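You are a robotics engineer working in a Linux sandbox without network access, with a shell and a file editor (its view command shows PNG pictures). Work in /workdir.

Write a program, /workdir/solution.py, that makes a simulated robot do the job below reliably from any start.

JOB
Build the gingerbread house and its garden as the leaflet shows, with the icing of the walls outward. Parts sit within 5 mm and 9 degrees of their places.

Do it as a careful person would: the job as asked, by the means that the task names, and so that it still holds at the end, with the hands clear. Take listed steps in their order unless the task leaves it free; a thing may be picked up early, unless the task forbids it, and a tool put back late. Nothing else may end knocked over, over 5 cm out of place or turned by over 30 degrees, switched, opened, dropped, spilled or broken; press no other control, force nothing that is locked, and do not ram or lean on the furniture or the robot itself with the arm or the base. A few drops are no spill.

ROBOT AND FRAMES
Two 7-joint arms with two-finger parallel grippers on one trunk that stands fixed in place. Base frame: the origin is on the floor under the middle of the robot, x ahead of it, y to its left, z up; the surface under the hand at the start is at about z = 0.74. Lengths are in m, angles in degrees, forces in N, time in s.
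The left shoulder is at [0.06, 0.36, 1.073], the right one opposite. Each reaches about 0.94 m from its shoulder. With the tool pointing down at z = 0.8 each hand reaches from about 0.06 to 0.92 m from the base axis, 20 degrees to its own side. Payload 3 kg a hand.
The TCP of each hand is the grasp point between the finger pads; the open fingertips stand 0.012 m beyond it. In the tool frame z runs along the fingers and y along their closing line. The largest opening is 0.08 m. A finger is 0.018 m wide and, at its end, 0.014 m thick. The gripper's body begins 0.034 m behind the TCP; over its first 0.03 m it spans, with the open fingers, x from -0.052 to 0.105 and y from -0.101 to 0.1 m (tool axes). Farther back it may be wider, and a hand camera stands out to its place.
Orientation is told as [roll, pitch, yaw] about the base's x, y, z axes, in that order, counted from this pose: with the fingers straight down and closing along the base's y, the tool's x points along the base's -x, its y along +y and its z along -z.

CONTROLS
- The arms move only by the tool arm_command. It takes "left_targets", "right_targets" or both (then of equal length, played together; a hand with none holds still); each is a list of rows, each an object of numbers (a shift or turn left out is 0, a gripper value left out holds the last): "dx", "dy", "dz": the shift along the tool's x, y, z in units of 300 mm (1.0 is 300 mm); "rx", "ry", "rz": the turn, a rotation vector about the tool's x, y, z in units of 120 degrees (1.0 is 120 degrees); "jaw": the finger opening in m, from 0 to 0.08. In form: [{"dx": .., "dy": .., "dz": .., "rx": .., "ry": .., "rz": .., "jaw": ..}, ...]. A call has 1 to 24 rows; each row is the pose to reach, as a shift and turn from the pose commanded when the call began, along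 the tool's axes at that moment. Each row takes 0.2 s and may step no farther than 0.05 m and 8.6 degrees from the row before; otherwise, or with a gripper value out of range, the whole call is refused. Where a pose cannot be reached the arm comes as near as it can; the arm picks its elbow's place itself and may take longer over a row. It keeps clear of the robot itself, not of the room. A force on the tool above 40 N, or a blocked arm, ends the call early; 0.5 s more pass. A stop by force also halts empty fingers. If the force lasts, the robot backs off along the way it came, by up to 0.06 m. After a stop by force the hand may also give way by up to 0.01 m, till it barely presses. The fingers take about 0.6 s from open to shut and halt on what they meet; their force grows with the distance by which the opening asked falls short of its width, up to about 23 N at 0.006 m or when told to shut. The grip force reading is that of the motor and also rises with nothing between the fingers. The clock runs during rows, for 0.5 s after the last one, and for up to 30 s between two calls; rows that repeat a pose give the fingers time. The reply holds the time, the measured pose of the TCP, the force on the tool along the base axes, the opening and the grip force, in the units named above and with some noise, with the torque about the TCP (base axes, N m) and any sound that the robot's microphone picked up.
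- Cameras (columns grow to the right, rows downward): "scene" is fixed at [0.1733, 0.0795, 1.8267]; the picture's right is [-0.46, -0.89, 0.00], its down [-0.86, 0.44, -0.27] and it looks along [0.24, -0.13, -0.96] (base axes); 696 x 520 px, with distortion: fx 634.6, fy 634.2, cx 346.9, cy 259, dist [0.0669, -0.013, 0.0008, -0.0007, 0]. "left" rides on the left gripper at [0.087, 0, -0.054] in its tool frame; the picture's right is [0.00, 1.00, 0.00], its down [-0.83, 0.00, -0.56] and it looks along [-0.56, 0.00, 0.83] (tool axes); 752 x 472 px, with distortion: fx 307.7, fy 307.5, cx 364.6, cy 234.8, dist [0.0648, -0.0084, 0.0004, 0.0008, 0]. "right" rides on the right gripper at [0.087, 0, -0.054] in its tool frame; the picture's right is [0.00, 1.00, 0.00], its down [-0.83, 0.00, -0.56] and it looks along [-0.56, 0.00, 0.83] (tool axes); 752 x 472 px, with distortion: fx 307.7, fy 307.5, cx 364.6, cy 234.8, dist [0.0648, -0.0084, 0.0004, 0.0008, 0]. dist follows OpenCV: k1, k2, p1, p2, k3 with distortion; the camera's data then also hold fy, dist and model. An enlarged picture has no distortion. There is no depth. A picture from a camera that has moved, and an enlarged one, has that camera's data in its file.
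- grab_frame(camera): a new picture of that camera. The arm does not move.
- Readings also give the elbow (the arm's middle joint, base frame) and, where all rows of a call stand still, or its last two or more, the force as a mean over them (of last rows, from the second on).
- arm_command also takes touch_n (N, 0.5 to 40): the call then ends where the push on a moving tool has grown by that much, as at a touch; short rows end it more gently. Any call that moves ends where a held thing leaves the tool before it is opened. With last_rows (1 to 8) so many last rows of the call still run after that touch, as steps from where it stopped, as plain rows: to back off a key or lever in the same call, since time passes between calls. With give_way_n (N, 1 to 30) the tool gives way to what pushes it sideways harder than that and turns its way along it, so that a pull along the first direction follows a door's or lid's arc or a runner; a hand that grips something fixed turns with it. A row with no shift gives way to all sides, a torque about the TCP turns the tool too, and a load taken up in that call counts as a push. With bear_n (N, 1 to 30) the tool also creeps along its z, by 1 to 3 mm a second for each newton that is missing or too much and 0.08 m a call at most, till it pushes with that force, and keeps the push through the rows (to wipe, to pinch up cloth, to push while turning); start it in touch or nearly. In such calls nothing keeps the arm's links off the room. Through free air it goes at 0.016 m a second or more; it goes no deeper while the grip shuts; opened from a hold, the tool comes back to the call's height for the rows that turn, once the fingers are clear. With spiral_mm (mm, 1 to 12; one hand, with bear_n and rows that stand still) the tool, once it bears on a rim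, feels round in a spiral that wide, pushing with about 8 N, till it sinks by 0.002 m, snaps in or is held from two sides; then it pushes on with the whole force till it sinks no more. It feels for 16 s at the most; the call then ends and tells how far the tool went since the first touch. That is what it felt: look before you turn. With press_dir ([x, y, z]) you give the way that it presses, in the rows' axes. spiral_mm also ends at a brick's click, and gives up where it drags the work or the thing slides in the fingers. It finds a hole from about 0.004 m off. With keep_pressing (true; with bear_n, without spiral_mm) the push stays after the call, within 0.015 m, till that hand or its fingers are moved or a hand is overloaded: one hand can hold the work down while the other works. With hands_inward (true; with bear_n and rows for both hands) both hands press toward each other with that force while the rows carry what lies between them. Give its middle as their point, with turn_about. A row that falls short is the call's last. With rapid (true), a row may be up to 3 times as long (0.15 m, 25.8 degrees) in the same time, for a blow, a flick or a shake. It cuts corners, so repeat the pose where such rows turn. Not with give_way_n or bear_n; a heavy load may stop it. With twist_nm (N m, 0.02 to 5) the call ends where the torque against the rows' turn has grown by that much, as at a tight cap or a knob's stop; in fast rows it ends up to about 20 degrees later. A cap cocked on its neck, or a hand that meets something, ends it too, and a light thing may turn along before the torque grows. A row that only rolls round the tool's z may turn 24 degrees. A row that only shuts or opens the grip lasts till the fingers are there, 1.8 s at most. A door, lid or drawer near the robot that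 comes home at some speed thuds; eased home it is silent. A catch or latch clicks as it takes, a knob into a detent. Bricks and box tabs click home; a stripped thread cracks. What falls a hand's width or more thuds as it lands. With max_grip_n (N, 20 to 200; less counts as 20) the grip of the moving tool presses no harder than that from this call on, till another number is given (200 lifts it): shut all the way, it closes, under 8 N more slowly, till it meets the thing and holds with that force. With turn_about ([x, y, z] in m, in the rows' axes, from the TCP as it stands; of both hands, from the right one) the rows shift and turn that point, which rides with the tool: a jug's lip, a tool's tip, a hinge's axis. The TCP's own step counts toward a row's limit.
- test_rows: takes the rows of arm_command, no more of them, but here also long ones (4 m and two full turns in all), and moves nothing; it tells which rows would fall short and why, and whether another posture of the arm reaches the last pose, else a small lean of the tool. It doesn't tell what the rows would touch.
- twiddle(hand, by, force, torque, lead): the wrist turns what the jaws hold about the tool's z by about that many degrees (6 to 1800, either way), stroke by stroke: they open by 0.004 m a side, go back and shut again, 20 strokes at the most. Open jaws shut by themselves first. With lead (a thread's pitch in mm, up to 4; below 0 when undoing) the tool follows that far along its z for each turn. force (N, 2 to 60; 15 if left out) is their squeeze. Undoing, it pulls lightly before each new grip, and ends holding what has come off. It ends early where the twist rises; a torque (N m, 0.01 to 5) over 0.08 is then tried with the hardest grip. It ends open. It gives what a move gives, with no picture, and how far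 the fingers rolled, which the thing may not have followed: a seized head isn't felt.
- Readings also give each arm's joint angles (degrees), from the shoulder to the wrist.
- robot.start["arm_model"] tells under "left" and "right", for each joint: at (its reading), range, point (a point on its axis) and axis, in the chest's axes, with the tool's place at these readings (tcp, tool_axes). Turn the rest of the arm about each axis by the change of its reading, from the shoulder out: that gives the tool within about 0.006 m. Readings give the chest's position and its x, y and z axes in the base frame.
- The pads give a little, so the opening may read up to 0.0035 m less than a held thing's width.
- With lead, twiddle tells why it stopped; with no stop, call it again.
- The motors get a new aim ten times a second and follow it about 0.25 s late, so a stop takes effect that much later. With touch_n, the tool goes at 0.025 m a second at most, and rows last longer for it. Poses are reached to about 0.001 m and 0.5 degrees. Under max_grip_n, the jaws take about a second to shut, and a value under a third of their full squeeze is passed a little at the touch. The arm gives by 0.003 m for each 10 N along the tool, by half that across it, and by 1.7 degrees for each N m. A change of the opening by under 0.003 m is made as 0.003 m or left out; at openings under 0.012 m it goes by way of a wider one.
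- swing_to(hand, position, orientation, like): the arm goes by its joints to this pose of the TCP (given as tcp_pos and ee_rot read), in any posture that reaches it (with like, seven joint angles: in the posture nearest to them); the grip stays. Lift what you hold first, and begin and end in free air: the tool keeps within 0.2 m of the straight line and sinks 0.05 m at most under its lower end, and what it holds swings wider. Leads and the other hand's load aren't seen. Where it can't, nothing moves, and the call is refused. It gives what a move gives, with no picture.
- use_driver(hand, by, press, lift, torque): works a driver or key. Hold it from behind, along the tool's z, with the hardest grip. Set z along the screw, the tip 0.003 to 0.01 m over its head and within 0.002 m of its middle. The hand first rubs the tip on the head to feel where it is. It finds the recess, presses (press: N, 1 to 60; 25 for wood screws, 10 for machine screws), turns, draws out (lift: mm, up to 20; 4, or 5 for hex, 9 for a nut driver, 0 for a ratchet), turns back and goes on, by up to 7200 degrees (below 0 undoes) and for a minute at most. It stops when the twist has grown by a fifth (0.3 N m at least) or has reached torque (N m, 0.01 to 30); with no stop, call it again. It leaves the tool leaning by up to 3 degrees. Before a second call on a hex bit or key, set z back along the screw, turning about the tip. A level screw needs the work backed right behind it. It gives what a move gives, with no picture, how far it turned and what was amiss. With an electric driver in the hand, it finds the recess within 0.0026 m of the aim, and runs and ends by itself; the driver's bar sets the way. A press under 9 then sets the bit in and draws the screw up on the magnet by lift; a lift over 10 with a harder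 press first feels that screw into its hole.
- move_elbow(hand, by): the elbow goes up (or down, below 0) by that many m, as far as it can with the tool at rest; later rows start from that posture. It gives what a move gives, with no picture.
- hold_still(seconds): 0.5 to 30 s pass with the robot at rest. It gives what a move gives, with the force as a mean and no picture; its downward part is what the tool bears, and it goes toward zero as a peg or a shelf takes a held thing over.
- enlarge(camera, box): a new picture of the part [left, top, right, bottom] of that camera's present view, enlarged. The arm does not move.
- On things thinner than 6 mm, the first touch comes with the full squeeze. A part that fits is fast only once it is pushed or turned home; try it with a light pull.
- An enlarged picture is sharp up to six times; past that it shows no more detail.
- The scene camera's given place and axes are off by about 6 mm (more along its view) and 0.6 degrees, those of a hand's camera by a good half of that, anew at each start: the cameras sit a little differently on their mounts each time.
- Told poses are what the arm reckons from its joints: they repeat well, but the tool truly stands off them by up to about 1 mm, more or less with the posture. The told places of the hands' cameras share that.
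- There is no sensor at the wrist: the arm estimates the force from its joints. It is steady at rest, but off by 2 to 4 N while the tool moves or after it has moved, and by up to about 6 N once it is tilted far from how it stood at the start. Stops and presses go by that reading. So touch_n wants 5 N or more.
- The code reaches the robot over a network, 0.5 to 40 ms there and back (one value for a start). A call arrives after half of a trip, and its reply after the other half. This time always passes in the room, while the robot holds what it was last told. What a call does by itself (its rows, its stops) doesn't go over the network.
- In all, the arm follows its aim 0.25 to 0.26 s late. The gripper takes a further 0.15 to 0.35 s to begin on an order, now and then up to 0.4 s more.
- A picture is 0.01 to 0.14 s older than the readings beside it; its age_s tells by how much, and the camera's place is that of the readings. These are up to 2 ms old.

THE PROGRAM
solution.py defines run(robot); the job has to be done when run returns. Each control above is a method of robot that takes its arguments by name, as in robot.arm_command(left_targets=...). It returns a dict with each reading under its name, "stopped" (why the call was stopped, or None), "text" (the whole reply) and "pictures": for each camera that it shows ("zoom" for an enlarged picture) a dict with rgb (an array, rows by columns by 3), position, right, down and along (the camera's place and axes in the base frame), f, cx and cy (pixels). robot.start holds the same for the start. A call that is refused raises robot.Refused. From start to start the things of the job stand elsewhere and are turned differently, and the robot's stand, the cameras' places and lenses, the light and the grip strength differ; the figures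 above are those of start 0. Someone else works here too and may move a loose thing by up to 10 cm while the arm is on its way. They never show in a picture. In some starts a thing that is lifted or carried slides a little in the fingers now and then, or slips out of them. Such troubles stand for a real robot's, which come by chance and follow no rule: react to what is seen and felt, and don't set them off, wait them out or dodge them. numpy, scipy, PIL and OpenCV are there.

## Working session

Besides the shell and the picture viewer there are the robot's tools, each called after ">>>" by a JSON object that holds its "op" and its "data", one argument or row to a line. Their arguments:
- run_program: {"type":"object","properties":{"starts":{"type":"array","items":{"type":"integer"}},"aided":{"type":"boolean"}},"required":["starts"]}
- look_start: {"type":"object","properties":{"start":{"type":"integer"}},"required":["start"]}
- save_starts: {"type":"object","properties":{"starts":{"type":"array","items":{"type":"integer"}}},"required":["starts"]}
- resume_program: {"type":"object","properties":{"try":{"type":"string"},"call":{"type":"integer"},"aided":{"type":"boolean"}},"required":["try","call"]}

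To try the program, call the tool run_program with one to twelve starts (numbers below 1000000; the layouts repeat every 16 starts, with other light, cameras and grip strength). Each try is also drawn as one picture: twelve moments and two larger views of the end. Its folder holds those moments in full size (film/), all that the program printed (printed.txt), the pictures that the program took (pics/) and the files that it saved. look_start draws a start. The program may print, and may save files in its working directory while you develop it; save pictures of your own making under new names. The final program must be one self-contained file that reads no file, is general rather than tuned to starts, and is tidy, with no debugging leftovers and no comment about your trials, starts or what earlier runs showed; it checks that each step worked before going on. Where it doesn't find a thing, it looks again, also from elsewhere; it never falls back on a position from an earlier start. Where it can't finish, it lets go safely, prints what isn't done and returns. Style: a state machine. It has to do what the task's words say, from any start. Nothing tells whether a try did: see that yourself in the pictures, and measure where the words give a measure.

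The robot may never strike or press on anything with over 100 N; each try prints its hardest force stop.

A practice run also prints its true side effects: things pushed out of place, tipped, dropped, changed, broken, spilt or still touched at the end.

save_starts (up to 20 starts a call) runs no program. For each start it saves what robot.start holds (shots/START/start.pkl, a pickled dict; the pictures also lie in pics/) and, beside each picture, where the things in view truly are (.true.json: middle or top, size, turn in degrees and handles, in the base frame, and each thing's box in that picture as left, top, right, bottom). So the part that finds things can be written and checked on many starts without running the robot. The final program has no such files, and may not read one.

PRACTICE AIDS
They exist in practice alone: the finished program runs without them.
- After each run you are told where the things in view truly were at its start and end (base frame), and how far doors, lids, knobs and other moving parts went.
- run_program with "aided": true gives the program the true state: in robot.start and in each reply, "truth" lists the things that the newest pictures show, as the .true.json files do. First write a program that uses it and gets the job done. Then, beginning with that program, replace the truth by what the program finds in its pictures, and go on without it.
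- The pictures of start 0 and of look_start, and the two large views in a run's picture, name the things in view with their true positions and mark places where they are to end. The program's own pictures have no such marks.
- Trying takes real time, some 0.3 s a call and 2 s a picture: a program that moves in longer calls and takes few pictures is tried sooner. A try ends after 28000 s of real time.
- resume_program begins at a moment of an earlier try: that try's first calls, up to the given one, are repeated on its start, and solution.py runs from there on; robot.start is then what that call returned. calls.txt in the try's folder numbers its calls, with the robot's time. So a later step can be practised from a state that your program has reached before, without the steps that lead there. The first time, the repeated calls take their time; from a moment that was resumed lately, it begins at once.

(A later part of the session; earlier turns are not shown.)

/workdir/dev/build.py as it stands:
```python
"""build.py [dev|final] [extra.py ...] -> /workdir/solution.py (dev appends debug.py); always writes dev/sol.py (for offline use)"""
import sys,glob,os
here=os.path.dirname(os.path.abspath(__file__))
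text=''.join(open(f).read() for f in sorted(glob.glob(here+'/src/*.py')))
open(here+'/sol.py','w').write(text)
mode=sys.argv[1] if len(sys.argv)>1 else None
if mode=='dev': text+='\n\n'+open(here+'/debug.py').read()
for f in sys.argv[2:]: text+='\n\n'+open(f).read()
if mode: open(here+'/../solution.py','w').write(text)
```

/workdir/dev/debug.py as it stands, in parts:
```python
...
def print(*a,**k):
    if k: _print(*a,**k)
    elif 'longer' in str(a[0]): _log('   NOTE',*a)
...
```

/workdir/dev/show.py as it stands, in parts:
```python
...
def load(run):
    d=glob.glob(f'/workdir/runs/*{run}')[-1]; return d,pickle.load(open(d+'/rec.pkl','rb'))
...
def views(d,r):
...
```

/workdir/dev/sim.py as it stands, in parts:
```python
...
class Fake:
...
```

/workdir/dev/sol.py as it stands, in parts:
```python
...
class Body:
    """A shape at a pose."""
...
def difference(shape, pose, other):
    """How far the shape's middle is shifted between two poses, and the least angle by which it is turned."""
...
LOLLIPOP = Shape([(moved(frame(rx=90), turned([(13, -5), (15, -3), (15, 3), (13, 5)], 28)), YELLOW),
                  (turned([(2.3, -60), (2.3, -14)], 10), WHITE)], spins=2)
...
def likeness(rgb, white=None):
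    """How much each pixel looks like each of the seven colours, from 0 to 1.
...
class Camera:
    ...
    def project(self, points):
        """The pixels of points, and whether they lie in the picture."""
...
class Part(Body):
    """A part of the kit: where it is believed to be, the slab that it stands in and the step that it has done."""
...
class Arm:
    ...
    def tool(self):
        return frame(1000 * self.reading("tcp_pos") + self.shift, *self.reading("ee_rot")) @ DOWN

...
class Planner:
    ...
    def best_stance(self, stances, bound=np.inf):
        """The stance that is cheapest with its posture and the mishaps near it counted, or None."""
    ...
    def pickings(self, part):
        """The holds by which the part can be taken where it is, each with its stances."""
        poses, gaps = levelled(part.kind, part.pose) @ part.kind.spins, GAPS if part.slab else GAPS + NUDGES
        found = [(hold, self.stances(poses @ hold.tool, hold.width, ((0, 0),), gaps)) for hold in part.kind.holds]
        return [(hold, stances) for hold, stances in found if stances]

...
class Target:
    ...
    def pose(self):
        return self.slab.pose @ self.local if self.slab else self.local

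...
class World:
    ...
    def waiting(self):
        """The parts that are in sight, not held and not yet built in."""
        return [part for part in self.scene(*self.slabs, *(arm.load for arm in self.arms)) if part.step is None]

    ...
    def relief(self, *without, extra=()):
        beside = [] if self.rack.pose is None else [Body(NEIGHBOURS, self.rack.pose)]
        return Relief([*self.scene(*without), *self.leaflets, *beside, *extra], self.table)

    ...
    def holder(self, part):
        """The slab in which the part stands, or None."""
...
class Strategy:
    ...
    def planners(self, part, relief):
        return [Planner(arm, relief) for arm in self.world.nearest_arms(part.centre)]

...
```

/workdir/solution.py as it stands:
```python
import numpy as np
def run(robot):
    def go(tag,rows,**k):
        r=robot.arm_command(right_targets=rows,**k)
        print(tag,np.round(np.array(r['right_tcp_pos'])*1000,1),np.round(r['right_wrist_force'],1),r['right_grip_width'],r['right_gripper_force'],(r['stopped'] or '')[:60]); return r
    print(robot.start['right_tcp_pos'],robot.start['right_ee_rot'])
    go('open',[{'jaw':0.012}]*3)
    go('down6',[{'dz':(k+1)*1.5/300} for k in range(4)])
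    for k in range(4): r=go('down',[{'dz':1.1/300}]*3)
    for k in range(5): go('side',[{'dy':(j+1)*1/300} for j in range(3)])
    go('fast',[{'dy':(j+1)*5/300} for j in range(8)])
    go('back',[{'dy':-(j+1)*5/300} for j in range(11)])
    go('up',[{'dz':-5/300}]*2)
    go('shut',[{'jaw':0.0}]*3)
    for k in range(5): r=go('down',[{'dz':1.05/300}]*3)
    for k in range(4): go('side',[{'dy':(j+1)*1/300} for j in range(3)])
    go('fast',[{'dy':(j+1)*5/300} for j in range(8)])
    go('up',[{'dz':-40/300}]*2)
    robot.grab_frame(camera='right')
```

```bash
cd /workdir; cat dev/src/70_job.py; cat dev/debug.py
```

```text
# ------------------------------------------------------------------------------------------ job

State = Enum("State", "SURVEY NEXT CHOOSE SEARCH STUDY PLAN DRAG PICK CARRY ALIGN MEASURE SEAT RELEASE VERIFY "
                      "INSPECT RECOVER LET_GO PARK DONE")


class Job:
    """The state machine.  Each state is a method that returns the next state or raises a Setback."""

    PATIENCE = 12
    SLIP_TURNS = (-32, -17, 17, 32)

    def __init__(self, robot):
        self.world = World(Rig(robot))
        self.strategy = Strategy(self.world)
        self.surveyed, self.inspections = False, 0
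        # The present step: the part that it needs, and the part that is being moved for it.
        self.step, self.setbacks, self.searches, self.redone = None, 0, 0, 0
        self.needed = self.part = self.last_seen = None
        # The present move: its plan, where the part came from, and how it is being set down.
        self.route = self.origin = self.arm = self.wide = None
        self.stance = self.seat_pose = self.height = None
        self.drift, self.seatings, self.measures, self.short = np.eye(4), 0, 0, 0.0
        self.hold_doubted = self.witnessed = self.base_checked = False

    def run(self):
        state = State.SURVEY
        while state is not State.DONE:
            try:
                state = getattr(self, state.name.lower())()
            except Setback as setback:
                print(f"{self.step.kind.name if self.step else 'table'}, {state.name.lower()}: {setback}")
                self.setbacks += 1
                following = State.RECOVER if self.setbacks < self.PATIENCE + 3 else State.LET_GO
                state = {State.LET_GO: State.PARK, State.PARK: State.DONE}.get(state, following)
        for step in self.steps_left():
            print(f"Not done: {step.kind.name}")

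    def steps_left(self):
        return [step for step in STEPS if not any(part.step is step for part in self.world.parts)]

    def candidates(self):
        return [part for part in self.world.parts if part.kind is self.step.kind and part.step is None]

    @property
    def strict(self):
        """Whether a part that is only just within its bounds is still worth seating anew."""
        return self.redone < 2 and self.setbacks < 5

    # Finding out what to do.

    def survey(self):
        self.world.survey()
        self.surveyed = True
        return State.NEXT

    def next(self):
        left = self.steps_left()
        self.step, self.last_seen = left[0] if left else None, None
        self.setbacks = self.searches = self.redone = 0
        for arm in self.world.arms:
            arm.mishaps = []
        return State.CHOOSE if left else State.INSPECT

    def choose(self):
        """Of the parts that would do for the step, takes the easiest; but first one that the step would wall in."""
        parts = [part for part in self.candidates() if part.pose is not None]
        if self.setbacks >= self.PATIENCE:
            return State.PARK
        if len(parts) < sum(step.kind is self.step.kind for step in self.steps_left()) and not (parts and self.searches):
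            return State.SEARCH
        goal = self.strategy.goal(self.step)

        def effort(part):
            if norm(part.pose[:3, 3] - goal.pose[:3, 3]) < 45:
                return 0
            plan = self.strategy.direct(part, goal)
            return plan.cost if plan else 99 - part.centre[2] / 100

        self.needed = min(parts, key=effort) if len(parts) > 1 else parts[0]
        self.part = self.strategy.endangered(self.step) or self.needed
        return State.PLAN if self.part.slab is self.world.rack else State.STUDY

    def search(self):
        """Looks for the step's parts, first where one was last seen and then farther and farther from there."""
        world, from_rack = self.world, any(self.step.kind is kind for kind, _ in RACK_PARTS)
        near = self.last_seen if self.last_seen is not None else (world.rack if from_rack else world.board).centre
        places = [(slab, np.array((x, 0, 0))) for slab in world.slabs for x in (0, 150, -150)]
        places += [(world.board, np.array((0, -170, 0))), (world.rack, np.array((0, 170, 0)))]
        places.sort(key=lambda place: norm(place[0].centre + place[1] - near) + norm(place[1]))
        slab, aside = places[self.searches % len(places)]
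        self.searches += 1
        if self.searches == 2:
            world.recheck()
        world.sweep(slab, [part for part in world.parts if part in world.waiting() or part in self.candidates()], aside)
        if all(part.pose is None for part in self.candidates()):
            raise Setback("not found")
        return State.CHOOSE

    def study(self):
        """Looks closely at the chosen part, to know just how it lies."""
        part = self.part
        self.last_seen = part.centre
        views = self.world.study(part)
        found = self.world.fit_part(part, views)
        if found.quality > (0.35 if part.slab else 0.55):
            part.pose = found.pose
            self.world.face(part, views)
            return State.PLAN
        self.setbacks += 0.5
        if self.world.recheck():
            return State.CHOOSE
        part.pose = part.slab = None
        return State.SEARCH

    def plan(self):
        """Plans to bring the part to its place, to set it down in a better way first or to clear what hinders it."""
        part, strategy, due = self.part, self.strategy, self.part is self.needed
        if due and self.world.in_place(part.pose, self.step, self.strict):
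            part.slab, part.step = self.world.base, self.step
            return State.NEXT
        goal = strategy.goal(next(step for step in self.steps_left() if step.kind is part.kind))
        self.route = strategy.direct(part, goal) if due else None
        if part.detours < 5 and (not self.route or self.route.cost > 9):
            bound = self.route.cost + 1 if self.route else np.inf
            self.route = strategy.detour(part, goal, None if due else self.needed, bound) or self.route
        if self.route:
            return State.PICK
        if not due:
            part.detours += 1
            return State.CHOOSE
        if strategy.within_reach(part):
            raise Setback("no grip would bring the part to its place")
        self.part = strategy.obstacle(part) or part
        return State.DRAG if self.part is part else State.STUDY

    # Moving a part.

    def approach(self, arm, stance, opening):
        """Brings the hand over the part and looks at it once more.  Returns the tool's pose for it, None if it is gone."""
        world, part = self.world, self.part
        self.arm, self.wide, self.height, self.last_seen = arm, opening, None, part.centre
        arm.mishaps.append(stance.tool)
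        arm.grip(opening)
        above = raised(backed_off(stance.tool), 35)
        joints = arm.chain.follow(stance.joints, above)
        world.bring(arm, above, stance.joints if joints is None else joints)
        view = arm.look(part.centre, part.shape.radius + 15)
        found = fit(part, [view], world.scene(part), (1, 1, 0.3, 0.3, 0.3, 1), (4, 2.5, 1.5), frame(part.centre))
        if found.quality < 0.4 and view.fill(part, world.scene(part))[1] > 0.25:
            self.setbacks += 1
            return None
        return shifted(stance.tool, (found.quality > 0.4) * (moved(found.pose, part.shape.centre) - part.centre))

    def drag(self):
        """Draws a part that lies too tight for the fingers to where there is room, with their tips on top of it."""
        part = self.part
        way = None if part.slab else self.strategy.drag(part)
        if not way:
            raise Setback("no grip would do")
        arm, stance, shift = way
        tool = self.approach(arm, stance, 0)
        if tool is not None:
            arm.move(raised(tool, 8), 5, touch=10)
            arm.glide(raised(tool, -3), 1, touch=6)
            pressed = raised(arm.tool, -1.5)
            arm.glide(shifted(pressed, shift), 5, 15, pressed)
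            arm.move(raised(arm.tool, 45), 5)
            part.pose = shifted(part.pose, (arm.tool - tool)[:3, 3] * (1, 1, 0))
            self.setbacks += 1
        return State.STUDY if self.setbacks < self.PATIENCE else State.PARK

    def pick(self):
        """Grips the part and lifts it."""
        part, (_, arm, hold, stance, target) = self.part, self.route
        tool = self.approach(arm, stance, hold.width + 2 * stance.gap)
        if tool is None:
            return State.STUDY if self.setbacks < self.PATIENCE else State.PARK
        arm.move(backed_off(tool), 5, touch=10)
        arm.move(tool, 2.5, touch=8)
        arm.pinch(hold.width)
        if not (arm.gripping() and -5.5 < arm.opening - hold.width < 2.5 and arm.opening > 2):
            raise Setback(f"the fingers closed to {arm.opening:.0f} mm")
        arm.mishaps.pop()
        part.shape = part.shape.squashed(hold.tool[:3, 1], min((arm.opening + 0.3 + arm.squeeze / 50) / hold.width, 1))
        arm.load, arm.held, self.seatings = part, inverse(hold.tool), 0
        self.hold_doubted, self.base_checked = part.pegged and target.depth > 0, False
        self.origin = Target(part.pose, part.slab, part.kind.depth * bool(part.slab), ((0.8, 0), (4, 1), (8, 2)))
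        way, part.slab = part.pose[:3, 2] if self.origin.depth else UP, None
        arm.move(shifted(arm.tool, way * 25), 4)
        return State.CARRY

    def check_hold(self):
        if not self.arm.gripping():
            raise Setback("the part slipped out of the fingers")
        self.part.pose = self.drift @ self.arm.tool @ self.arm.held
        self.last_seen = self.part.centre

    def tool_at(self, height, askew=False):
        """Where the tool has to be told to go for the held part to stand at a height over its place."""
        middle = frame(self.seat_pose[:3, 3])
        pose = raised(middle @ frame(rz=askew * self.route.target.turn) @ inverse(middle) @ self.seat_pose, height)
        return inverse(self.drift) @ pose @ inverse(self.arm.held)

    def carry(self):
        """Brings the part over its place, to where it hangs clear of all round it."""
        world, arm, part, target = self.world, self.arm, self.part, self.route.target
        self.drift, self.measures, self.witnessed = np.eye(4), 0, False
        self.check_hold()
        planner = world.planner(arm)
        self.stance = planner.best_stance(planner.placings(part.kind, inverse(arm.held), self.route.hold.width, target))
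        if not self.stance:
            self.seatings += 5
            raise Setback("the part cannot be set down with this grip")
        self.seat_pose, self.wide = self.stance.tool @ arm.held, self.route.hold.width + 2 * self.stance.gap
        heights = np.arange(target.depth + 12, 150, 4)
        poses = np.array([self.tool_at(height, True) @ arm.held for height in heights])
        self.height = heights[np.argmax(planner.relief.clearance(moved(poses, part.kind.shape.skin)) >= 7)]
        above = self.tool_at(self.height, True)
        self.seatings += 2
        arm.mishaps.append(self.stance.tool)
        if norm(offset(arm.tool, above)) < 25:
            arm.move(above, 4, touch=10)
        else:
            joints = arm.chain.follow(self.stance.joints, above)
            world.bring(arm, above, self.stance.joints if joints is None else joints)
        arm.mishaps.pop()
        self.seatings -= 2
        return State.ALIGN

    # Setting a part down.

    def look_at_place(self):
        """The view from the hand.  On the base, it tells how far the hand truly stands off its told pose."""
        world, view, before = self.world, self.arm.look(), self.world.base.pose
        if self.route.target.slab is world.base:
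            if world.follow(world.base, [view]):
                self.seat_pose = world.base.pose @ inverse(before) @ self.seat_pose
                self.drift = world.anchor(view, self.seat_pose[:3, 3])
            elif not self.base_checked:
                self.base_checked = not world.recheck()
                raise Setback("the base was not seen in its place")
        return view

    def looks_at_place(self):
        """The same, after the view of the other hand if that still stands by as a witness."""
        views = [self.look_at_place()]
        if self.witnessed:
            place = moved(self.seat_pose, self.part.shape.centre)
            views.insert(0, self.arm.other.look(place, self.part.shape.radius + 55))
            self.world.anchor(views[0], place)
        return views

    def has_turned(self, views, margin):
        """Whether the views show the part to have turned in the fingers, as clearly as the margin asks."""
        self.check_hold()
        part, tool, scene = self.part, self.drift @ self.arm.tool, self.world.scene(self.part)
        believed = fit(part, views, scene, (0.5, 0.4, 0.5, 0.4, 0.6, 0.4), (2.5, 1.5), tool)
        rival = max((fit(Body(part.shape, tool @ frame(ry=turn) @ self.arm.held), views, scene, (1, 0.3, 1, 0.4, 4, 0.4),
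                         (5, 3, 1.5), tool) for turn in self.SLIP_TURNS), key=lambda found: found.quality * found.support)
        return (rival.quality > believed.quality + margin and rival.support > (1 + margin) * believed.support + 20 * margin
                and difference(part.kind.shape, rival.pose, part.pose)[1] > 8)

    def align(self):
        """Checks the part against its place, and lowers it to just over the mouth."""
        depth = self.route.target.depth
        self.check_hold()
        if (self.has_turned([self.look_at_place()], 0.2 if self.measures else 0.08) or self.hold_doubted) and self.measures < 2:
            return State.MEASURE
        if self.height < depth + 25:
            return State.SEAT
        self.arm.move(self.tool_at(self.height - 4, True), 3, touch=8)
        self.height = depth + 12
        self.arm.move(self.tool_at(self.height, True), 2.5, touch=7)
        return State.ALIGN

    def measure(self):
        """Finds how the part sits in the fingers, with the other hand's camera looking at it from the side."""
        world, arm, part = self.world, self.arm, self.part
        self.height = max(self.height, self.route.target.depth + 32)
        arm.move(self.tool_at(self.height, True), 5, touch=10)
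        view = self.look_at_place()
        self.check_hold()
        witness, tool = world.planner(arm.other), self.drift @ arm.tool
        witness.others = np.array([arm.joints, self.stance.joints])
        views = world.examine(part, view, witness)
        guesses = [(0, part.pose), (0.06, raised(part.pose, -7))]
        guesses += [(0.08, tool @ frame(ry=turn) @ arm.held) for turn in self.SLIP_TURNS]
        spread = np.array([2, 0.6, 2, 2.5, 5, 2.5]) * (1 if len(views) > 1 else 0.3)
        fits = [(fit(Body(part.shape, pose), views, world.scene(part), spread, (6, 4, 2.5, 1.5), tool), doubt)
                for doubt, pose in guesses]
        found = max(fits, key=lambda pair: pair[0].quality - pair[1])[0]
        if found.quality > 0.35:
            arm.held = inverse(tool) @ found.pose
        self.hold_doubted, self.witnessed, self.measures = False, len(views) > 1, self.measures + 1
        return State.ALIGN

    def seat(self):
        """Lowers the part gently into its place; after two misses, each time a little to another side."""
        arm, target, drop = self.arm, self.route.target, self.stance.drop
        self.seatings += 1
        if self.seatings > 2:
            self.drift = shifted(self.drift, 1.4 * frame(rz=120 * self.seatings)[:3, 0])
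        self.hold_doubted = True
        if target.turn:
            arm.move(self.tool_at(self.height - 2), 2, touch=10)
        arm.move(self.tool_at(max(target.depth, drop) + 5), 2, touch=7)
        goal = self.tool_at(drop)
        if not arm.glide(goal, 1.5, 7, self.tool_at(max(target.depth, drop) + 3)) and arm.tool[2, 3] > goal[2, 3] + 2:
            arm.glide(goal, 1.0, 9)
        self.check_hold()
        self.short = arm.tool[2, 3] - goal[2, 3]
        if self.short > np.clip(target.depth - 5.5 - drop, 2.5 if target.slab else 7, 8):
            raise Setback(f"the part was held up {self.short:.0f} mm over its place")
        if target.depth and self.seatings < 4 and self.has_turned(self.looks_at_place(), 0.2):
            raise Setback("the part has turned in the fingers")
        return State.RELEASE

    def open_and_rise(self):
        arm = self.arm
        if arm.load:
            arm.load.shape, arm.load = arm.load.kind.shape, None
        arm.grip(self.wide)
        arm.move(backed_off(arm.tool), 5)
        arm.move(raised(arm.tool, 35), 10)

    def release(self):
        part, target = self.part, self.route.target
        part.pose, part.slab, part.detours = self.seat_pose, target.slab, part.detours + (not target.step)
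        self.open_and_rise()
        return State.VERIFY if target.step else State.CHOOSE

    def verify(self):
        """Checks that the part sits in its place: from the hands as they stand and, in any doubt, from the side."""
        world, part = self.world, self.part
        views = self.looks_at_place()
        part.pose = shifted(self.seat_pose, -self.step.aside * world.base.pose[:3, 0])
        found, bar = world.judge(part, views), 0.6
        if found.quality < bar or self.short > 2 or not world.in_place(found.pose, self.step, True):
            found = world.judge(part, world.examine(part, views[-1]))
            bar = 0.2 if part.kind.depth > 10 and self.short <= 2 else 0.45
        if found.quality < bar or not world.in_place(found.pose, self.step, self.strict):
            self.redone += 1
            self.condemn(part, found)
            raise Setback("the part does not sit in its place")
        part.pose, part.step = found.pose, self.step
        return State.NEXT

    def condemn(self, part, found):
        """Takes back the belief that the part is built in."""
        near = norm(found.pose[:3, 3] - part.pose[:3, 3]) < 12 and part.kind.depth > 10
        part.pose, part.slab, part.step = found.pose if found.quality > 0.4 else None, part.slab if near else None, None

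    def inspect(self):
        """Looks over the whole house, and does again what is no longer in its place."""
        world = self.world
        self.inspections += 1
        if self.inspections > 3:
            return State.PARK
        points = np.vstack([part.marks[::8] for part in world.parts])
        views = world.views_of(points, world.scene(), 4, (300,), (30, 50), None)
        if not world.follow(world.base, views) and world.recheck():
            return State.INSPECT
        for view in views:
            world.anchor(view, world.base.centre)
        for part in world.parts:
            found = world.judge(part, views)
            if found.quality < 0.45 or not world.in_place(found.pose, part.step, False):
                closer = world.examine(part, None)
                found = world.judge(part, closer)
                missing = any(fill < 0.4 and shown > 0.3 for fill, shown in (view.fill(part, world.scene(part))
                                                                             for view in closer))
                if missing or (found.quality > 0.5 and not world.in_place(found.pose, part.step, False)):
                    print(f"{part.kind.name}: no longer in its place")
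                    self.condemn(part, found)
        return State.NEXT if self.steps_left() else State.PARK

    # When things go wrong, and at the end.

    def recover(self):
        """After a setback: tries again with the part if it is still held, or puts it back; else begins the step anew."""
        arm = self.arm
        if not self.surveyed:
            return State.SURVEY if self.setbacks < 3 else State.PARK
        if arm and arm.load and arm.gripping():
            if self.height and norm((arm.tool @ arm.held - self.seat_pose)[:2, 3]) < 15:
                arm.move(raised(arm.tool, max(self.tool_at(self.height)[2, 3] - arm.tool[2, 3], 0)), 3)
            if self.route.target is not self.origin and (self.seatings >= 5 or self.setbacks >= self.PATIENCE):
                arm.mishaps.append(self.route.pick.tool)
                self.route, self.seatings = self.route._replace(target=self.origin), 0
            return State.CARRY
        if arm and arm.load:
            self.part.pose = None
        if arm and (arm.load or arm.tool[2, 3] < self.world.table + 160):
            self.open_and_rise()
        return State.CHOOSE if self.step else State.INSPECT

    def let_go(self):
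        """Lowers what is still held until it touches something, and leaves it there."""
        if self.arm and self.arm.load:
            self.arm.glide(raised(self.arm.tool, self.world.table + 15 - self.arm.tool[2, 3]), 3, touch=6)
            self.open_and_rise()
        return State.PARK

    def park(self):
        for arm in self.world.arms:
            self.world.park(arm)
        return State.DONE


def run(robot):
    Job(robot).run()
# ---- development only
import pickle, time, traceback, sys, warnings
warnings.filterwarnings('ignore',message='Gimbal')
_LOG=open('log.txt','w',buffering=1); _REC=[]; _VIEWS={}; _N=[0]; _JOB=[None]; _TRUTH=[[]]; _STATE=['']
_NAMES={id(v):k for k,v in list(globals().items()) if isinstance(v,Shape)}
np.set_printoptions(precision=1,suppress=True,linewidth=200)
def _py(T): return np.r_[T[:3,3],Rotation.from_matrix(T[:3,:3]).as_euler('xyz',degrees=True)]
def _log(*a): print(*a,file=_LOG)
def _idx(j): return -1 if j is None or j.step is None else [s is j.step for s in STEPS].index(True)
def _pack(bs): return [(_NAMES[id(b.shape)],b.pose.copy()) for b in bs]
_sq=Shape.squashed; _KEEP=[]
def _squashed(self,axis,ratio):
    n=_sq(self,axis,ratio); _NAMES[id(n)]=_NAMES[id(self)]; _KEEP.append(n); n.sq=(axis.copy(),ratio); return n
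Shape.squashed=_squashed
_call=Rig.call
def _rcall(self,control,**kw):
    _N[0]+=1
    try: r=_call(self,control,**kw)
    except Setback as e:
        _log('   REFUSED',_N[0],str(e)[:100],{k:np.round(v,3).tolist() if k!='hand' else v for k,v in kw.items() if 'targets' not in k},[a.joints.tolist() for a in self.arms]); raise
    if r.get('truth'): _TRUTH[0]=r['truth']
    if r.get('stopped'): _log('   STOP',_N[0],control,r['stopped'][:200].replace('stopped in row','row'),[np.round(r[h+'_wrist_force'],1) for h in('left','right')])
    snd=[l for l in r.get('text','').split('\n') if 'sound' in l.lower() or 'heard' in l.lower()]
    if snd: _log('   SOUND',_N[0],snd)
    return r
Rig.call=_rcall
_look=Arm.look
def _alook(self,*a,**k):
    v=_look(self,*a,**k); v.n=_N[0]; v.arm=self; v.truth=_TRUTH[0]; return v
Arm.look=_alook
_fit=fit
def fit(body,views,scene,*a,**k):
    f=_fit(body,views,scene,*a,**k); who=sys._getframe(1).f_code.co_name
    if who=='refine': _RF.append(f); return f
    if who=='fit_either': who=sys._getframe(2).f_code.co_name
    if who=='<genexpr>': who='rival'
    if who!='fits' and not (who=='rival' and f.quality<.5): _note(who,body,views,scene,f)
    return f
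def _note(who,body,views,scene,f):
    nm=_NAMES[id(body.shape)]; c=moved(f.pose,body.shape.centre)
    _REC.append(dict(who=who,step=_idx(_JOB[0]),state=_STATE[0],name=nm,sq=getattr(body.shape,'sq',None),start=body.pose.copy(),pose=f.pose,q=f.quality,scene=_pack(scene),
        views=[dict(n=v.n,pose=v.pose.copy(),focus=v.focus,middle=v.middle,lens=v.lens,hands=_pack(v.hands),gain=v.arm.gain) for v in views]))
    P=moved(f.pose,body.shape.corners); mid=(P.min(0)+P.max(0))/2
    tr=[(np.array(t['centre'])*1000-mid,t.get('tilt')) for t in views[-1].truth if 'centre' in t and norm(np.array(t['centre'])*1000-mid)<9 and who!='anchor'][:1]
    _log(f'   #{len(_REC)-1} {who} {nm} v{[v.n for v in views]} q={f.quality:.2f}/{f.last:.2f} s{f.support:.0f} d={offset(body.pose,f.pose)}',*(['T',*tr[0]] if tr else []))
_refine=refine; _RF=[]
def refine(kind,pose,views,scene,floor):
    _RF.clear(); f=_refine(kind,pose,views,scene,floor); _note('refine',Body(kind.shape,pose),views,scene,f)
    _log('      at',_py(f.pose),'rivals',[(round(float(g.quality),2),round(float(angle(g.pose[:3,2],f.pose[:3,2])))) for g in sorted(_RF,key=lambda g:-g.quality) if angle(g.pose[:3,2],f.pose[:3,2])>30][:2]); return f
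_face=World.face
def _wface(self,part,views):
    p=part.pose; _face(self,part,views)
    if part.pose is not p: _log('   NOTE FLIPPED',part.kind.name)
World.face=_wface
def _wrap(name):
    m=getattr(Job,name)
    def w(self):
        _JOB[0]=self; _STATE[0]=name; t=time.process_time(); n=_N[0]
        if name!='next': _log(f'{_idx(self)} {name.upper()} call {n} clock {self.world.rig.readings["clock"]:.0f}')
        try: r=m(self)
        except Setback as e:
            _log('   SETBACK',e); raise
        finally:
            if time.process_time()-t>3: _log(f'   cpu {time.process_time()-t:.1f}')
        if name=='plan' and r is State.PICK:
            p=self.route; _log(f'   {self.part.kind.name} {p.arm.name} cost {p.cost:.1f} w {p.hold.width} hold {_py(p.hold.tool@DOWN)} gap {p.pick.gap} tool {_py(p.pick.tool@DOWN)}')
            if not p.target.step: _log(f'   NOTE detour({self.part.kind.name}{" in hole" if p.target.slab else ""})')
        if name=='pick' and r is State.CARRY: _log(f'   opening {self.arm.opening:.1f} squeeze {self.arm.squeeze:.0f} width {self.route.hold.width}')
        if name=='carry': _log(f'   cost {self.stance.cost:.1f} gap {self.stance.gap} drop {self.stance.drop} height {self.height} tool {_py(self.stance.tool@DOWN)}')
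        if name=='verify': _log('   placed',np.round(difference(self.part.shape,self.part.pose,self.world.base.pose@self.step.goal),1),'short',round(self.short,1))
        if name=='measure': _log('   held',offset(inverse(self.route.hold.tool),self.arm.held))
        if name=='next' and _idx(self)>=_STOP: return State.PARK
        if r is State.PARK and name!='inspect' and self.step is not None and _SKIP and not (self.arm and self.arm.load):
            _log('   NOTE SKIPPED'); _SKIPS.append(1); self.candidates()[0].step=self.step; self.inspections=9
            if len(_SKIPS)<3 and _idx(self)>5: return State.NEXT
        return r
    setattr(Job,name,w)
_STOP=99; _SKIP=True; _SKIPS=[]; Job.PATIENCE=7
for _s in State:
    if _s is not State.DONE: _wrap(_s.name.lower())
_print=print
def print(*a,**k):
    if k: _print(*a,**k)
    elif 'longer' in str(a[0]): _log('   NOTE',*a)
def run(robot):
    try: Job(robot).run()
    except Exception:
        _log(traceback.format_exc()); _print(traceback.format_exc()[-600:])
    finally:
        j=_JOB[0]; _log('END calls',_N[0],'cpu',round(time.process_time()))
        pickle.dump(dict(rec=_REC,parts=[(p.kind.name,p.pose,p.step is not None) for p in j.world.parts],slabs=_pack([s for s in j.world.slabs if s.pose is not None]),leaflets=_pack(j.world.leaflets),
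            arms=[(a.mount,a.shift,a.gain) for a in j.world.arms],start=dict(robot.start),homes=[p.slab is not None for p in j.world.parts]),open('rec.pkl','wb'))
```

```bash
cd /workdir; ls runs | tail -15; ls runs/027_start69; cat dev/show.py | head -70; cat dev/t20.py; grep -n "^11 " runs/027_start69/log.txt | head -40
```

```text
024_start56
024_start59
025_start52
026_start52
027_start64
027_start65
027_start66
027_start67
027_start69
027_start71
027_start72
027_start75
027_start78
027_start79
028_start64
calls.txt
film
film.png
log.txt
pics
printed.txt
rec.pkl
solution.py
"""show.py RUN idx idx ... : overlays of recorded fits -> pics/a.png ; 'f' prefix = full picture"""
from off import *
import glob,sol
def load(run):
    d=glob.glob(f'/workdir/runs/*{run}')[-1]; return d,pickle.load(open(d+'/rec.pkl','rb'))
def unpack(L): return [Body(getattr(sol,n),p) for n,p in L]
def views(d,r):
    out=[]
    for v in r['views']:
        calls=[l.split() for l in open(d+'/calls.txt') if l[0].isdigit()]
        k=[int(l[0]) for l in calls if l[3] in('grab_frame','enlarge')].index(v['n'])
        f=sorted((g for g in glob.glob(d+'/pics/*.png') if '/000_' not in g),key=lambda g:int(os.path.basename(g).split('_')[0]))[k]
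        p=dict(rgb=cv2.imread(f)[...,::-1],f=v['focus'][0],fy=v['focus'][1],cx=v['middle'][0]+.5,cy=v['middle'][1]+.5,dist=v['lens'])
        out.append(View(p,v['pose'],unpack(v['hands']),v['gain'])); out[-1].n=v['n']
    return out
if __name__=='__main__':
    ims=[];full=False
    for a in sys.argv[1:]:
        if 'start' in a: d,R=load(a); continue
        full=a[0]=='f'; k=int(a.lstrip('f')); r=R['rec'][k]; sh=getattr(sol,r['name']); b=Body(sh.squashed(*r['sq']) if r.get('sq') else sh,r['pose']); sc=unpack(r['scene'])
        for v in views(d,r):
            im=draw(v,[b]+sc,[b]+sc) if full else draw(v,[b],sc,crop=b,size=380)
            ims.append(label(im,f"#{k} {r['who']} {r['name']} v{v.n} q{r['q']:.2f}"))
    grid(ims,2 if full else min(4,len(ims)))
"""top views of the believed scene at recorded fits: RUN idx ..."""
from show import *
from sim import topview
class W:
    leaflets=[]
    def __init__(s,L): s.L=L
    def scene(s): return s.L
ims=[]
for a in sys.argv[1:]:
    if 'start' in a: d,R=load(a); continue
    r=R['rec'][int(a)]; L=unpack(r['scene'])+[Body(getattr(sol,r['name']),r['pose'])]; c=L[-1].centre
    ims.append(label(topview(W(L),1.3,(c[0]-150,c[0]+150),(c[1]-150,c[1]+150))[...,::-1].copy(),d[-2:]+' #'+a))
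    for v in views(d,r)[:2]: ims.append(label(cv2.resize(draw(v,[L[-1]],L[:-1],crop=L[-1],size=390),(390,390)),f"q{r['q']:.2f}"))
grid(ims,3 if len(ims)<7 else 3)
442:11 CHOOSE call 410 clock 704
443:11 STUDY call 410 clock 704
446:11 PLAN call 419 clock 719
448:11 DRAG call 419 clock 719
450:11 RECOVER call 419 clock 719
451:11 CHOOSE call 419 clock 719
452:11 STUDY call 419 clock 719
455:11 PLAN call 426 clock 737
457:11 DRAG call 426 clock 737
459:11 RECOVER call 426 clock 737
460:11 CHOOSE call 426 clock 737
461:11 STUDY call 426 clock 737
464:11 PLAN call 434 clock 758
466:11 DRAG call 434 clock 758
468:11 RECOVER call 434 clock 758
469:11 CHOOSE call 434 clock 758
470:11 STUDY call 434 clock 758
473:11 PLAN call 441 clock 778
475:11 DRAG call 441 clock 778
477:11 RECOVER call 441 clock 778
478:11 CHOOSE call 441 clock 778
479:11 STUDY call 441 clock 778
482:11 PLAN call 449 clock 799
484:11 DRAG call 449 clock 799
486:11 RECOVER call 449 clock 799
487:11 CHOOSE call 449 clock 799
488:11 STUDY call 449 clock 799
491:11 PLAN call 456 clock 817
493:11 DRAG call 456 clock 817
495:11 RECOVER call 456 clock 817
496:11 CHOOSE call 456 clock 817
497:11 STUDY call 456 clock 817
500:11 PLAN call 464 clock 838
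502:11 DRAG call 464 clock 838
504:11 RECOVER call 464 clock 838
505:11 CHOOSE call 464 clock 838
```

```bash
cd /workdir; for s in 69 78 79 75 67 66; do echo == $s; grep -n -A2 "^11 STUDY" runs/027_start$s/log.txt | head -3 | cut -c1-220; done; cd dev; cat sim.py | head -80
```

```text
== 69
443:11 STUDY call 410 clock 704
444-   #267 refine LOLLIPOP v[415, 419] q=0.80/0.71 s112 d=[ 1.4 -3.4  0.2  6.6  2.9 16.3]
445-      at [ 414.2 -132.5  744.6   90.3   -0.    62.6] rivals []
== 78
437:11 STUDY call 379 clock 602
438-   #273 refine LOLLIPOP v[384, 389] q=0.77/0.65 s111 d=[-1.3  3.5 -1.4 -7.7 -3.8 -1.4]
439-      at [ 499.7 -265.7  749.    82.1    1.1  104.1] rivals []
== 79
410:11 STUDY call 355 clock 563
411-   #255 refine LOLLIPOP v[359, 362] q=0.76/0.64 s111 d=[-1.9  3.7 -2.  -7.5 -3.8 -2.8]
412-      at [ 514.5 -126.3  749.4   82.1    2.6  119.4] rivals []
== 75
419:11 STUDY call 362 clock 584
420-   #261 refine LOLLIPOP v[367, 371] q=0.60/0.31 s87 d=[   0.6    1.6    0.4   -0.2   -1.7 -169.8]
421-      at [ 396.  -196.4  745.4   90.2   -0.1 -174.5] rivals []
== 67
408:11 STUDY call 355 clock 571
409-   #254 refine LOLLIPOP v[360, 364] q=0.85/0.83 s126 d=[  2.3   0.5  -1.   -0.6   1.1 -13.2]
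410-      at [ 285.1 -203.6  745.9   89.8   -0.   -65.7] rivals []
== 66
453:11 STUDY call 381 clock 588
454-   #285 refine LOLLIPOP v[386, 391] q=0.52/0.19 s75 d=[   1.3    1.1   -0.5   -4.9    2.9 -167.6]
455-      at [ 411.4 -178.8  745.4   90.     0.   150.5] rivals []
"""offline worlds from the survey-only runs 021/022"""
from off import *
import glob,sol
class Fake:
    class Refused(Exception): pass
def world(lay):
    d=glob.glob(f'/workdir/runs/02[12]_start{32+lay}')[0]; R=pickle.load(open(d+'/rec.pkl','rb'))
    r=Fake(); r.start=R['start']; j=Job(r); w=j.world
    for s,(n,p) in zip(w.slabs,R['slabs']): s.pose=p
    w.leaflets=[Body(LEAFLET,p) for n,p in R['leaflets']]
    kinds={k.name:k for k,_ in RACK_PARTS+BOARD_PARTS}
    for i,((n,p,_),h) in enumerate(zip(R['parts'],R['homes'])):
        w.parts.append(Part(kinds[n],(w.rack if i<10 else w.board) if h else None,p))
    if os.path.exists('/workdir/dev/refined.pkl'):
        for i,p in pickle.load(open('/workdir/dev/refined.pkl','rb'))[lay].items(): w.parts[i].pose=p
    return j
def topview(w,size=1.0,x=(250,800),y=(-650,250)):
    im=np.zeros((int((x[1]-x[0])*size),int((y[1]-y[0])*size),3),np.uint8)+40
    col={GINGER:(30,80,160),WOOD:(120,170,210),RED:(0,0,255),GREEN:(0,200,0),YELLOW:(0,230,255),WHITE:(230,230,230),STRIPED:(200,120,255),0:(60,60,60),DARK:(0,0,0)}
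    P=[(moved(b.pose,c),k) for b in w.leaflets+w.scene() for c,k in zip(b.shape.pieces,b.shape.colours)]
    for c,k in sorted(P,key=lambda e:e[0][:,2].max()):
        cv2.fillConvexPoly(im,cv2.convexHull(np.int32(np.c_[y[1]-c[:,1],x[1]-c[:,0]]*size)),col[k])
    return im
if __name__=='__main__':
    ims=[]
    for lay in range(16):
        w=world(lay).world; ims.append(label(topview(w,.5,(250,800),(-620,180)),str(lay)))
        print(lay,[p.kind.name for p in w.parts if p.pose is None],[f'{p.kind.name[:3]}:{p.centre[2]-740:.0f}/{angle(p.pose[:3,2],UP):.0f}' for p in w.parts[14:] if p.pose is not None])
    grid(ims,4)
```

```bash
cd /workdir/dev; python t20.py 027_start69 267 027_start78 273 027_start79 255 027_start75 261 2>&1 | tail -3
```

```text
(no output)
```

View /workdir/pics/a.png

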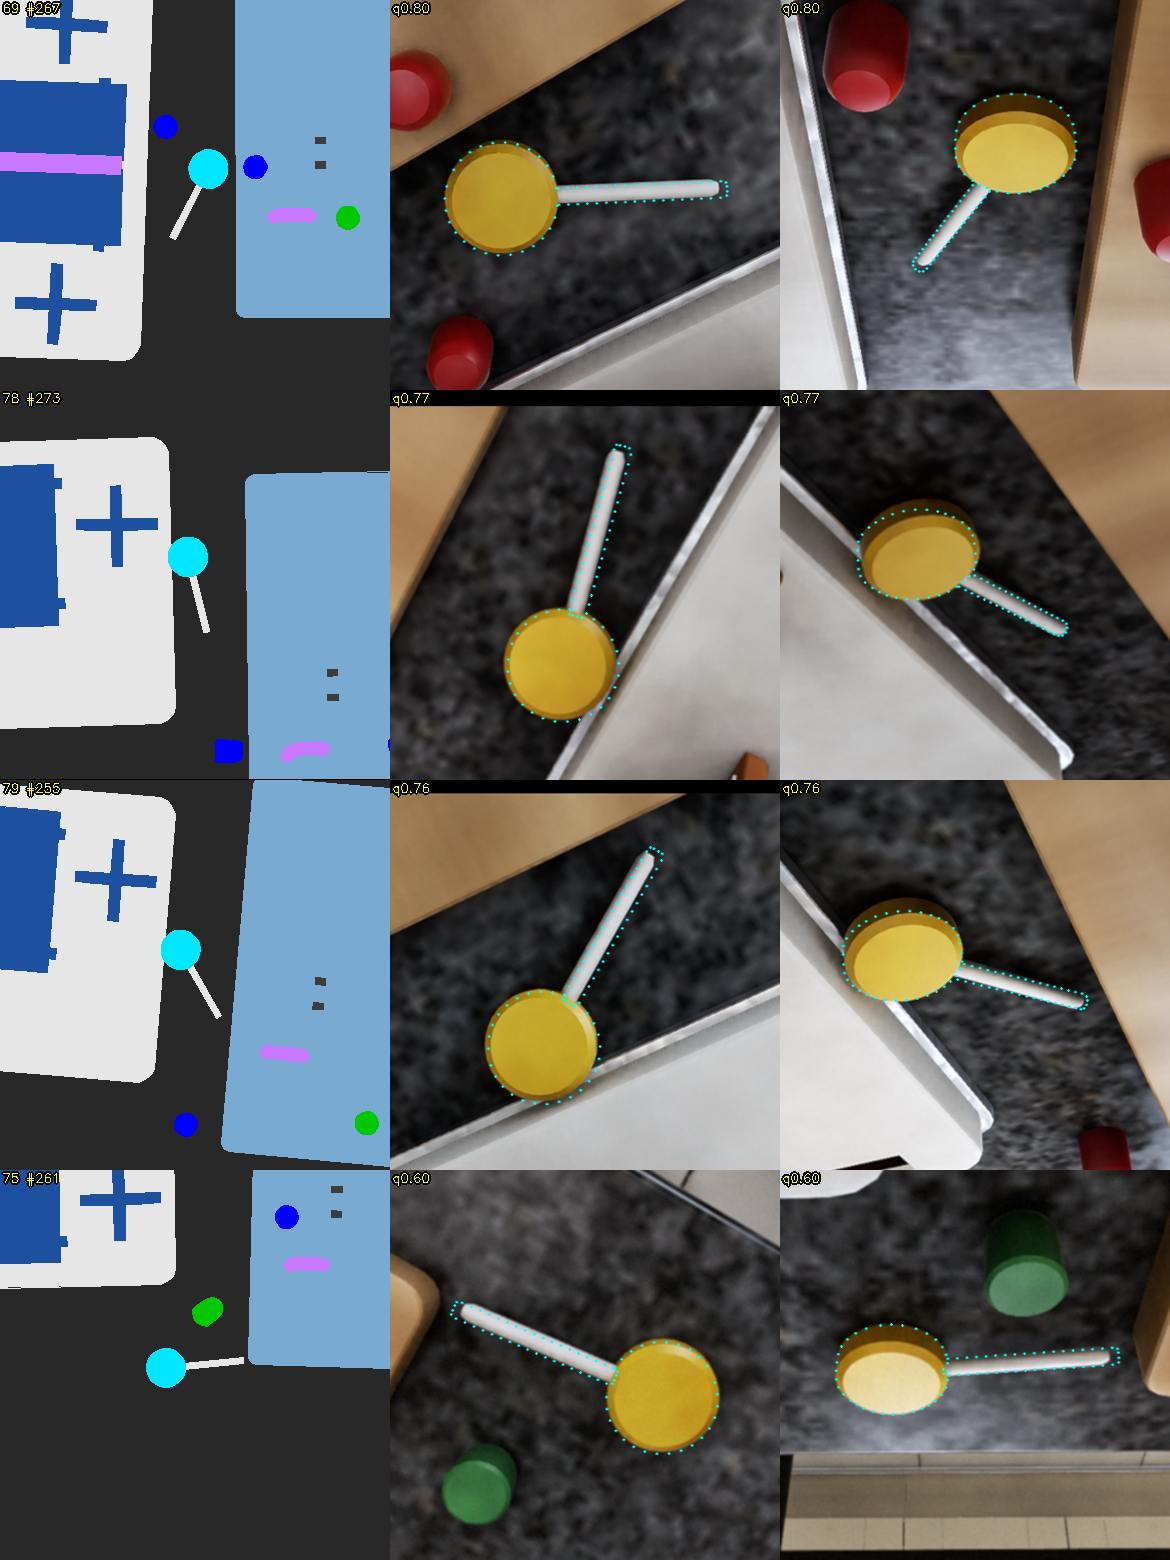

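```bash
cd /workdir/dev; cat > w27.py <<'E'
"""world as recorded at a fit: W(run, idx)"""
from show import *
from sim import Fake
def W(run,k):
    d,R=load(run); r=Fake(); r.start=R['start']; j=Job(r); w=j.world; rec=R['rec'][k]
    w.leaflets=[Body(LEAFLET,p) for n,p in R['leaflets']]
    kinds={}
    for kd,_ in RACK_PARTS+BOARD_PARTS: kinds[[n for n,v in vars(sol).items() if v is kd.shape][0]]=kd
    L=rec['scene']+[(rec['name'],rec['pose'])]
    for n,p in L:
        if n in('BASE','RACK','BOARD'): getattr(w,n.lower()).pose=p
    for n,p in L:
        if n in kinds:
            q=Part(kinds[n],None,p); q.slab=w.holder(q); w.parts.append(q)
            for s in STEPS:
                if s.kind.shape is q.shape and difference(q.shape,p,w.base.pose@s.goal)[0]<5: q.step=s; q.slab=w.base
    for a,(m,s,g) in zip(w.arms,R['arms']): a.mount,a.shift,a.gain=m,s,g
    return j,d,R
def first(run,name,n=0):
    d,R=load(run); return [k for k,r in enumerate(R['rec']) if r['name']==name][n]
def py(T): return np.r_[T[:3,3],Rotation.from_matrix(T[:3,:3]).as_euler('xyz',degrees=True)].round(1)
E
cat > t21.py <<'E'
from w27 import *
for run in ('027_start69','027_start78','027_start79','027_start75'):
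    d,R=load(run); k=[k for k,r in enumerate(R['rec']) if r['step']==0][0]
    j,d,R=W(run,k); w=j.world; p=[p for p in w.parts if p.kind is LOLLY][0]
    print(run,py(p.pose))
    loose=[q for q in w.waiting() if not q.slab]
    for wo in ([],loose):
        pl=j.strategy.planners(p,w.relief(p,*wo))
        print('  ',[(h.width,round(h.cost,1),py(h.tool@DOWN)[:3].tolist(),round(s[0].cost,1),[round(b.cost,1) if (b:=x.best_stance(s)) else None for x in pl]) for h,s in pl[0].pickings(p)][:6])
E
python t21.py
```

```text
027_start69 [ 413.4 -132.5  748.2   83.1   16.1   58.7]
   []
   []
027_start78 [ 500.6 -264.1  745.6   89.8    0.   107.9]
   [(4.6, np.float64(2.0), [0.0, 9.0, -27.0], np.float64(8.8), [np.float64(9.8), np.float64(9.5)]), (4.6, np.float64(2.0), [0.0, 9.0, -27.0], np.float64(8.8), [np.float64(9.2), np.float64(9.7)]), (4.6, np.float64(2.0), [0.0, 9.0, -38.0], np.float64(4.1), [np.float64(5.1), np.float64(4.8)]), (4.6, np.float64(2.0), [0.0, 9.0, -38.0], np.float64(4.1), [np.float64(4.5), np.float64(5.0)]), (4.6, np.float64(2.0), [-0.0, -9.0, -27.0], np.float64(8.8), [np.float64(9.2), np.float64(9.7)]), (4.6, np.float64(2.0), [-0.0, -9.0, -27.0], np.float64(8.8), [np.float64(9.8), np.float64(9.5)])]
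   [(4.6, np.float64(2.0), [0.0, 9.0, -27.0], np.float64(8.8), [np.float64(9.8), np.float64(9.5)]), (4.6, np.float64(2.0), [0.0, 9.0, -27.0], np.float64(8.8), [np.float64(9.2), np.float64(9.7)]), (4.6, np.float64(2.0), [0.0, 9.0, -38.0], np.float64(4.1), [np.float64(5.1), np.float64(4.8)]), (4.6, np.float64(2.0), [0.0, 9.0, -38.0], np.float64(4.1), [np.float64(4.5), np.float64(5.0)]), (4.6, np.float64(2.0), [-0.0, -9.0, -27.0], np.float64(8.8), [np.float64(9.2), np.float64(9.7)]), (4.6, np.float64(2.0), [-0.0, -9.0, -27.0], np.float64(8.8), [np.float64(9.8), np.float64(9.5)])]
027_start79 [ 515.  -123.6  745.8   89.7    0.   123.4]
   [(4.6, np.float64(2.0), [0.0, 9.0, -27.0], np.float64(1.9), [np.float64(2.7), np.float64(2.4)]), (4.6, np.float64(2.0), [0.0, 9.0, -27.0], np.float64(6.2), [np.float64(6.6), np.float64(6.9)]), (4.6, np.float64(2.0), [0.0, 9.0, -38.0], np.float64(3.4), [np.float64(4.2), np.float64(3.8)]), (4.6, np.float64(2.0), [0.0, 9.0, -38.0], np.float64(3.9), [np.float64(4.3), np.float64(4.6)]), (4.6, np.float64(2.0), [-0.0, -9.0, -27.0], np.float64(6.2), [np.float64(6.6), np.float64(6.9)]), (4.6, np.float64(2.0), [-0.0, -9.0, -27.0], np.float64(1.9), [np.float64(2.7), np.float64(2.4)])]
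   [(4.6, np.float64(2.0), [0.0, 9.0, -27.0], np.float64(1.9), [np.float64(2.7), np.float64(2.4)]), (4.6, np.float64(2.0), [0.0, 9.0, -27.0], np.float64(6.2), [np.float64(6.6), np.float64(6.9)]), (4.6, np.float64(2.0), [0.0, 9.0, -38.0], np.float64(3.4), [np.float64(4.2), np.float64(3.8)]), (4.6, np.float64(2.0), [0.0, 9.0, -38.0], np.float64(3.9), [np.float64(4.3), np.float64(4.6)]), (4.6, np.float64(2.0), [-0.0, -9.0, -27.0], np.float64(6.2), [np.float64(6.6), np.float64(6.9)]), (4.6, np.float64(2.0), [-0.0, -9.0, -27.0], np.float64(1.9), [np.float64(2.7), np.float64(2.4)])]
027_start75 [ 395.1 -196.9  746.8  -89.   -10.1    5.5]
   [(29.3, np.float64(1.9), [0.0, 11.7, 1.0], np.float64(6.9), [None, np.float64(7.4)]), (29.3, np.float64(1.9), [0.0, 11.7, 1.0], np.float64(6.9), [None, np.float64(7.8)]), (29.3, np.float64(1.9), [0.0, 11.7, 2.5], np.float64(6.7), [None, np.float64(7.2)]), (29.3, np.float64(1.9), [0.0, 11.7, 2.5], np.float64(6.7), [None, np.float64(7.6)]), (29.3, np.float64(1.9), [-0.0, -11.7, 1.0], np.float64(6.9), [None, np.float64(7.8)]), (29.3, np.float64(1.9), [-0.0, -11.7, 1.0], np.float64(6.9), [None, np.float64(7.4)])]
   [(29.3, np.float64(1.9), [0.0, 11.7, 1.0], np.float64(6.9), [None, np.float64(7.4)]), (29.3, np.float64(1.9), [0.0, 11.7, 1.0], np.float64(6.9), [None, np.float64(7.8)]), (29.3, np.float64(1.9), [0.0, 11.7, 2.5], np.float64(6.7), [None, np.float64(7.2)]), (29.3, np.float64(1.9), [0.0, 11.7, 2.5], np.float64(6.7), [None, np.float64(7.6)]), (29.3, np.float64(1.9), [-0.0, -11.7, 1.0], np.float64(6.9), [None, np.float64(7.8)]), (29.3, np.float64(1.9), [-0.0, -11.7, 1.0], np.float64(6.9), [None, np.float64(7.4)])]<sys>:0: UserWarning: Gimbal lock detected. Setting third angle to zero since it is not possible to uniquely determine all angles.
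```

```bash
cd /workdir/dev; python build.py >/dev/null 2>&1 || (cd ..; python dev/build.py); python sim.py 2>&1 | cut -c1-150; cat > t22.py <<'E'
from w27 import *
d,R=load('027_start78'); r=R['rec'][273]; v=views(d,r)[1]
b=Body(LOLLIPOP,r['pose']); c=v.project(r['pose'][:3,3])[0].astype(int)
for dy in range(-95,-30,5):
    px=v.rgb[c[1]+dy,c[0]]; h=cv2.cvtColor(px[None,None]/np.float32(255),cv2.COLOR_RGB2HSV)[0,0]
    print(dy,px.round(),h.round(2),likeness(px[None,None],200.)[0,0].round(1))
E
python t22.py
```

```text
0 [] ['sug:7/90', 'lol:41/2', 'red:10/0', 'red:28/0', 'gre:28/0', 'gre:28/0']
1 [] ['sug:24/90', 'lol:41/1', 'red:9/92', 'red:11/0', 'gre:28/0', 'gre:28/0']
2 [] ['sug:24/90', 'lol:7/92', 'red:28/0', 'red:10/0', 'gre:14/146', 'gre:10/0']
3 [] ['sug:23/90', 'lol:6/89', 'red:27/0', 'red:10/0', 'gre:27/0', 'gre:10/0']
4 [] ['sug:25/90', 'lol:11/78', 'red:10/0', 'red:28/0', 'gre:28/0', 'gre:10/0']
5 [] ['sug:7/90', 'lol:5/84', 'red:10/0', 'red:27/0', 'gre:27/0', 'gre:27/0']
6 [] ['sug:24/90', 'lol:5/90', 'red:10/0', 'red:10/0', 'gre:28/0', 'gre:28/0']
7 ['roof panel'] ['sug:24/90', 'lol:40/1', 'red:9/92', 'red:10/0', 'gre:9/92', 'gre:10/0']
8 [] ['sug:7/90', 'lol:20/57', 'red:10/0', 'red:10/0', 'gre:27/0', 'gre:27/0']
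9 [] ['sug:25/90', 'lol:6/90', 'red:11/0', 'red:28/0', 'gre:28/0', 'gre:10/0']
10 [] ['sug:24/90', 'lol:22/57', 'red:10/0', 'red:10/0', 'gre:10/0', 'gre:27/0']
11 [] ['sug:25/90', 'lol:5/90', 'red:28/0', 'red:28/0', 'gre:9/92', 'gre:10/0']
12 [] ['sug:25/90', 'lol:40/2', 'red:28/0', 'red:28/0', 'gre:9/92', 'gre:10/0']
13 [] ['sug:25/90', 'lol:41/1', 'red:10/0', 'red:10/0', 'gre:28/0', 'gre:10/0']
14 ['roof panel'] ['sug:24/90', 'lol:5/90', 'red:27/0', 'red:9/92', 'gre:27/0', 'gre:10/0']
15 [] ['sug:25/90', 'lol:6/90', 'red:10/0', 'red:9/92', 'gre:28/0', 'gre:28/0']
-95 [18. 16. 15.] [2.09 0.13 0.07] [0. 0. 0. 0. 0. 0. 1.]
-90 [14. 12. 11.] [17.75  0.25  0.06] [0. 0. 0. 0. 0. 0. 1.]
-85 [12.  9.  6.] [24.12  0.48  0.05] [0. 0. 0. 0. 0. 0. 1.]
-80 [11.  7.  5.] [22.1   0.52  0.04] [0. 0. 0. 0. 0. 0. 1.]
-75 [10.  6.  5.] [15.73  0.47  0.04] [0. 0. 0. 0. 0. 0. 1.]
-70 [8. 6. 4.] [26.74  0.51  0.03] [0. 0. 0. 0. 0. 0. 1.]
-65 [7. 6. 5.] [31.68  0.24  0.03] [0. 0. 0. 0. 0. 0. 1.]
-60 [3. 1. 1.] [354.25   0.66   0.01] [0. 0. 0. 0. 0. 0. 1.]
-55 [40. 24.  5.] [32.61  0.87  0.16] [0.  0.6 0.  0.  0.  0.  1. ]
-50 [57. 35.  3.] [35.34  0.95  0.22] [0.  0.5 0.  0.  0.3 0.  1. ]
-45 [57. 35.  3.] [35.74  0.95  0.23] [0.  0.5 0.  0.  0.4 0.  1. ]
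-40 [66. 40.  1.] [35.94  0.99  0.26] [0.  0.4 0.  0.  0.6 0.  1. ]
-35 [163. 121.  33.] [40.74  0.8   0.64] [0. 0. 0. 0. 1. 0. 1.]
```

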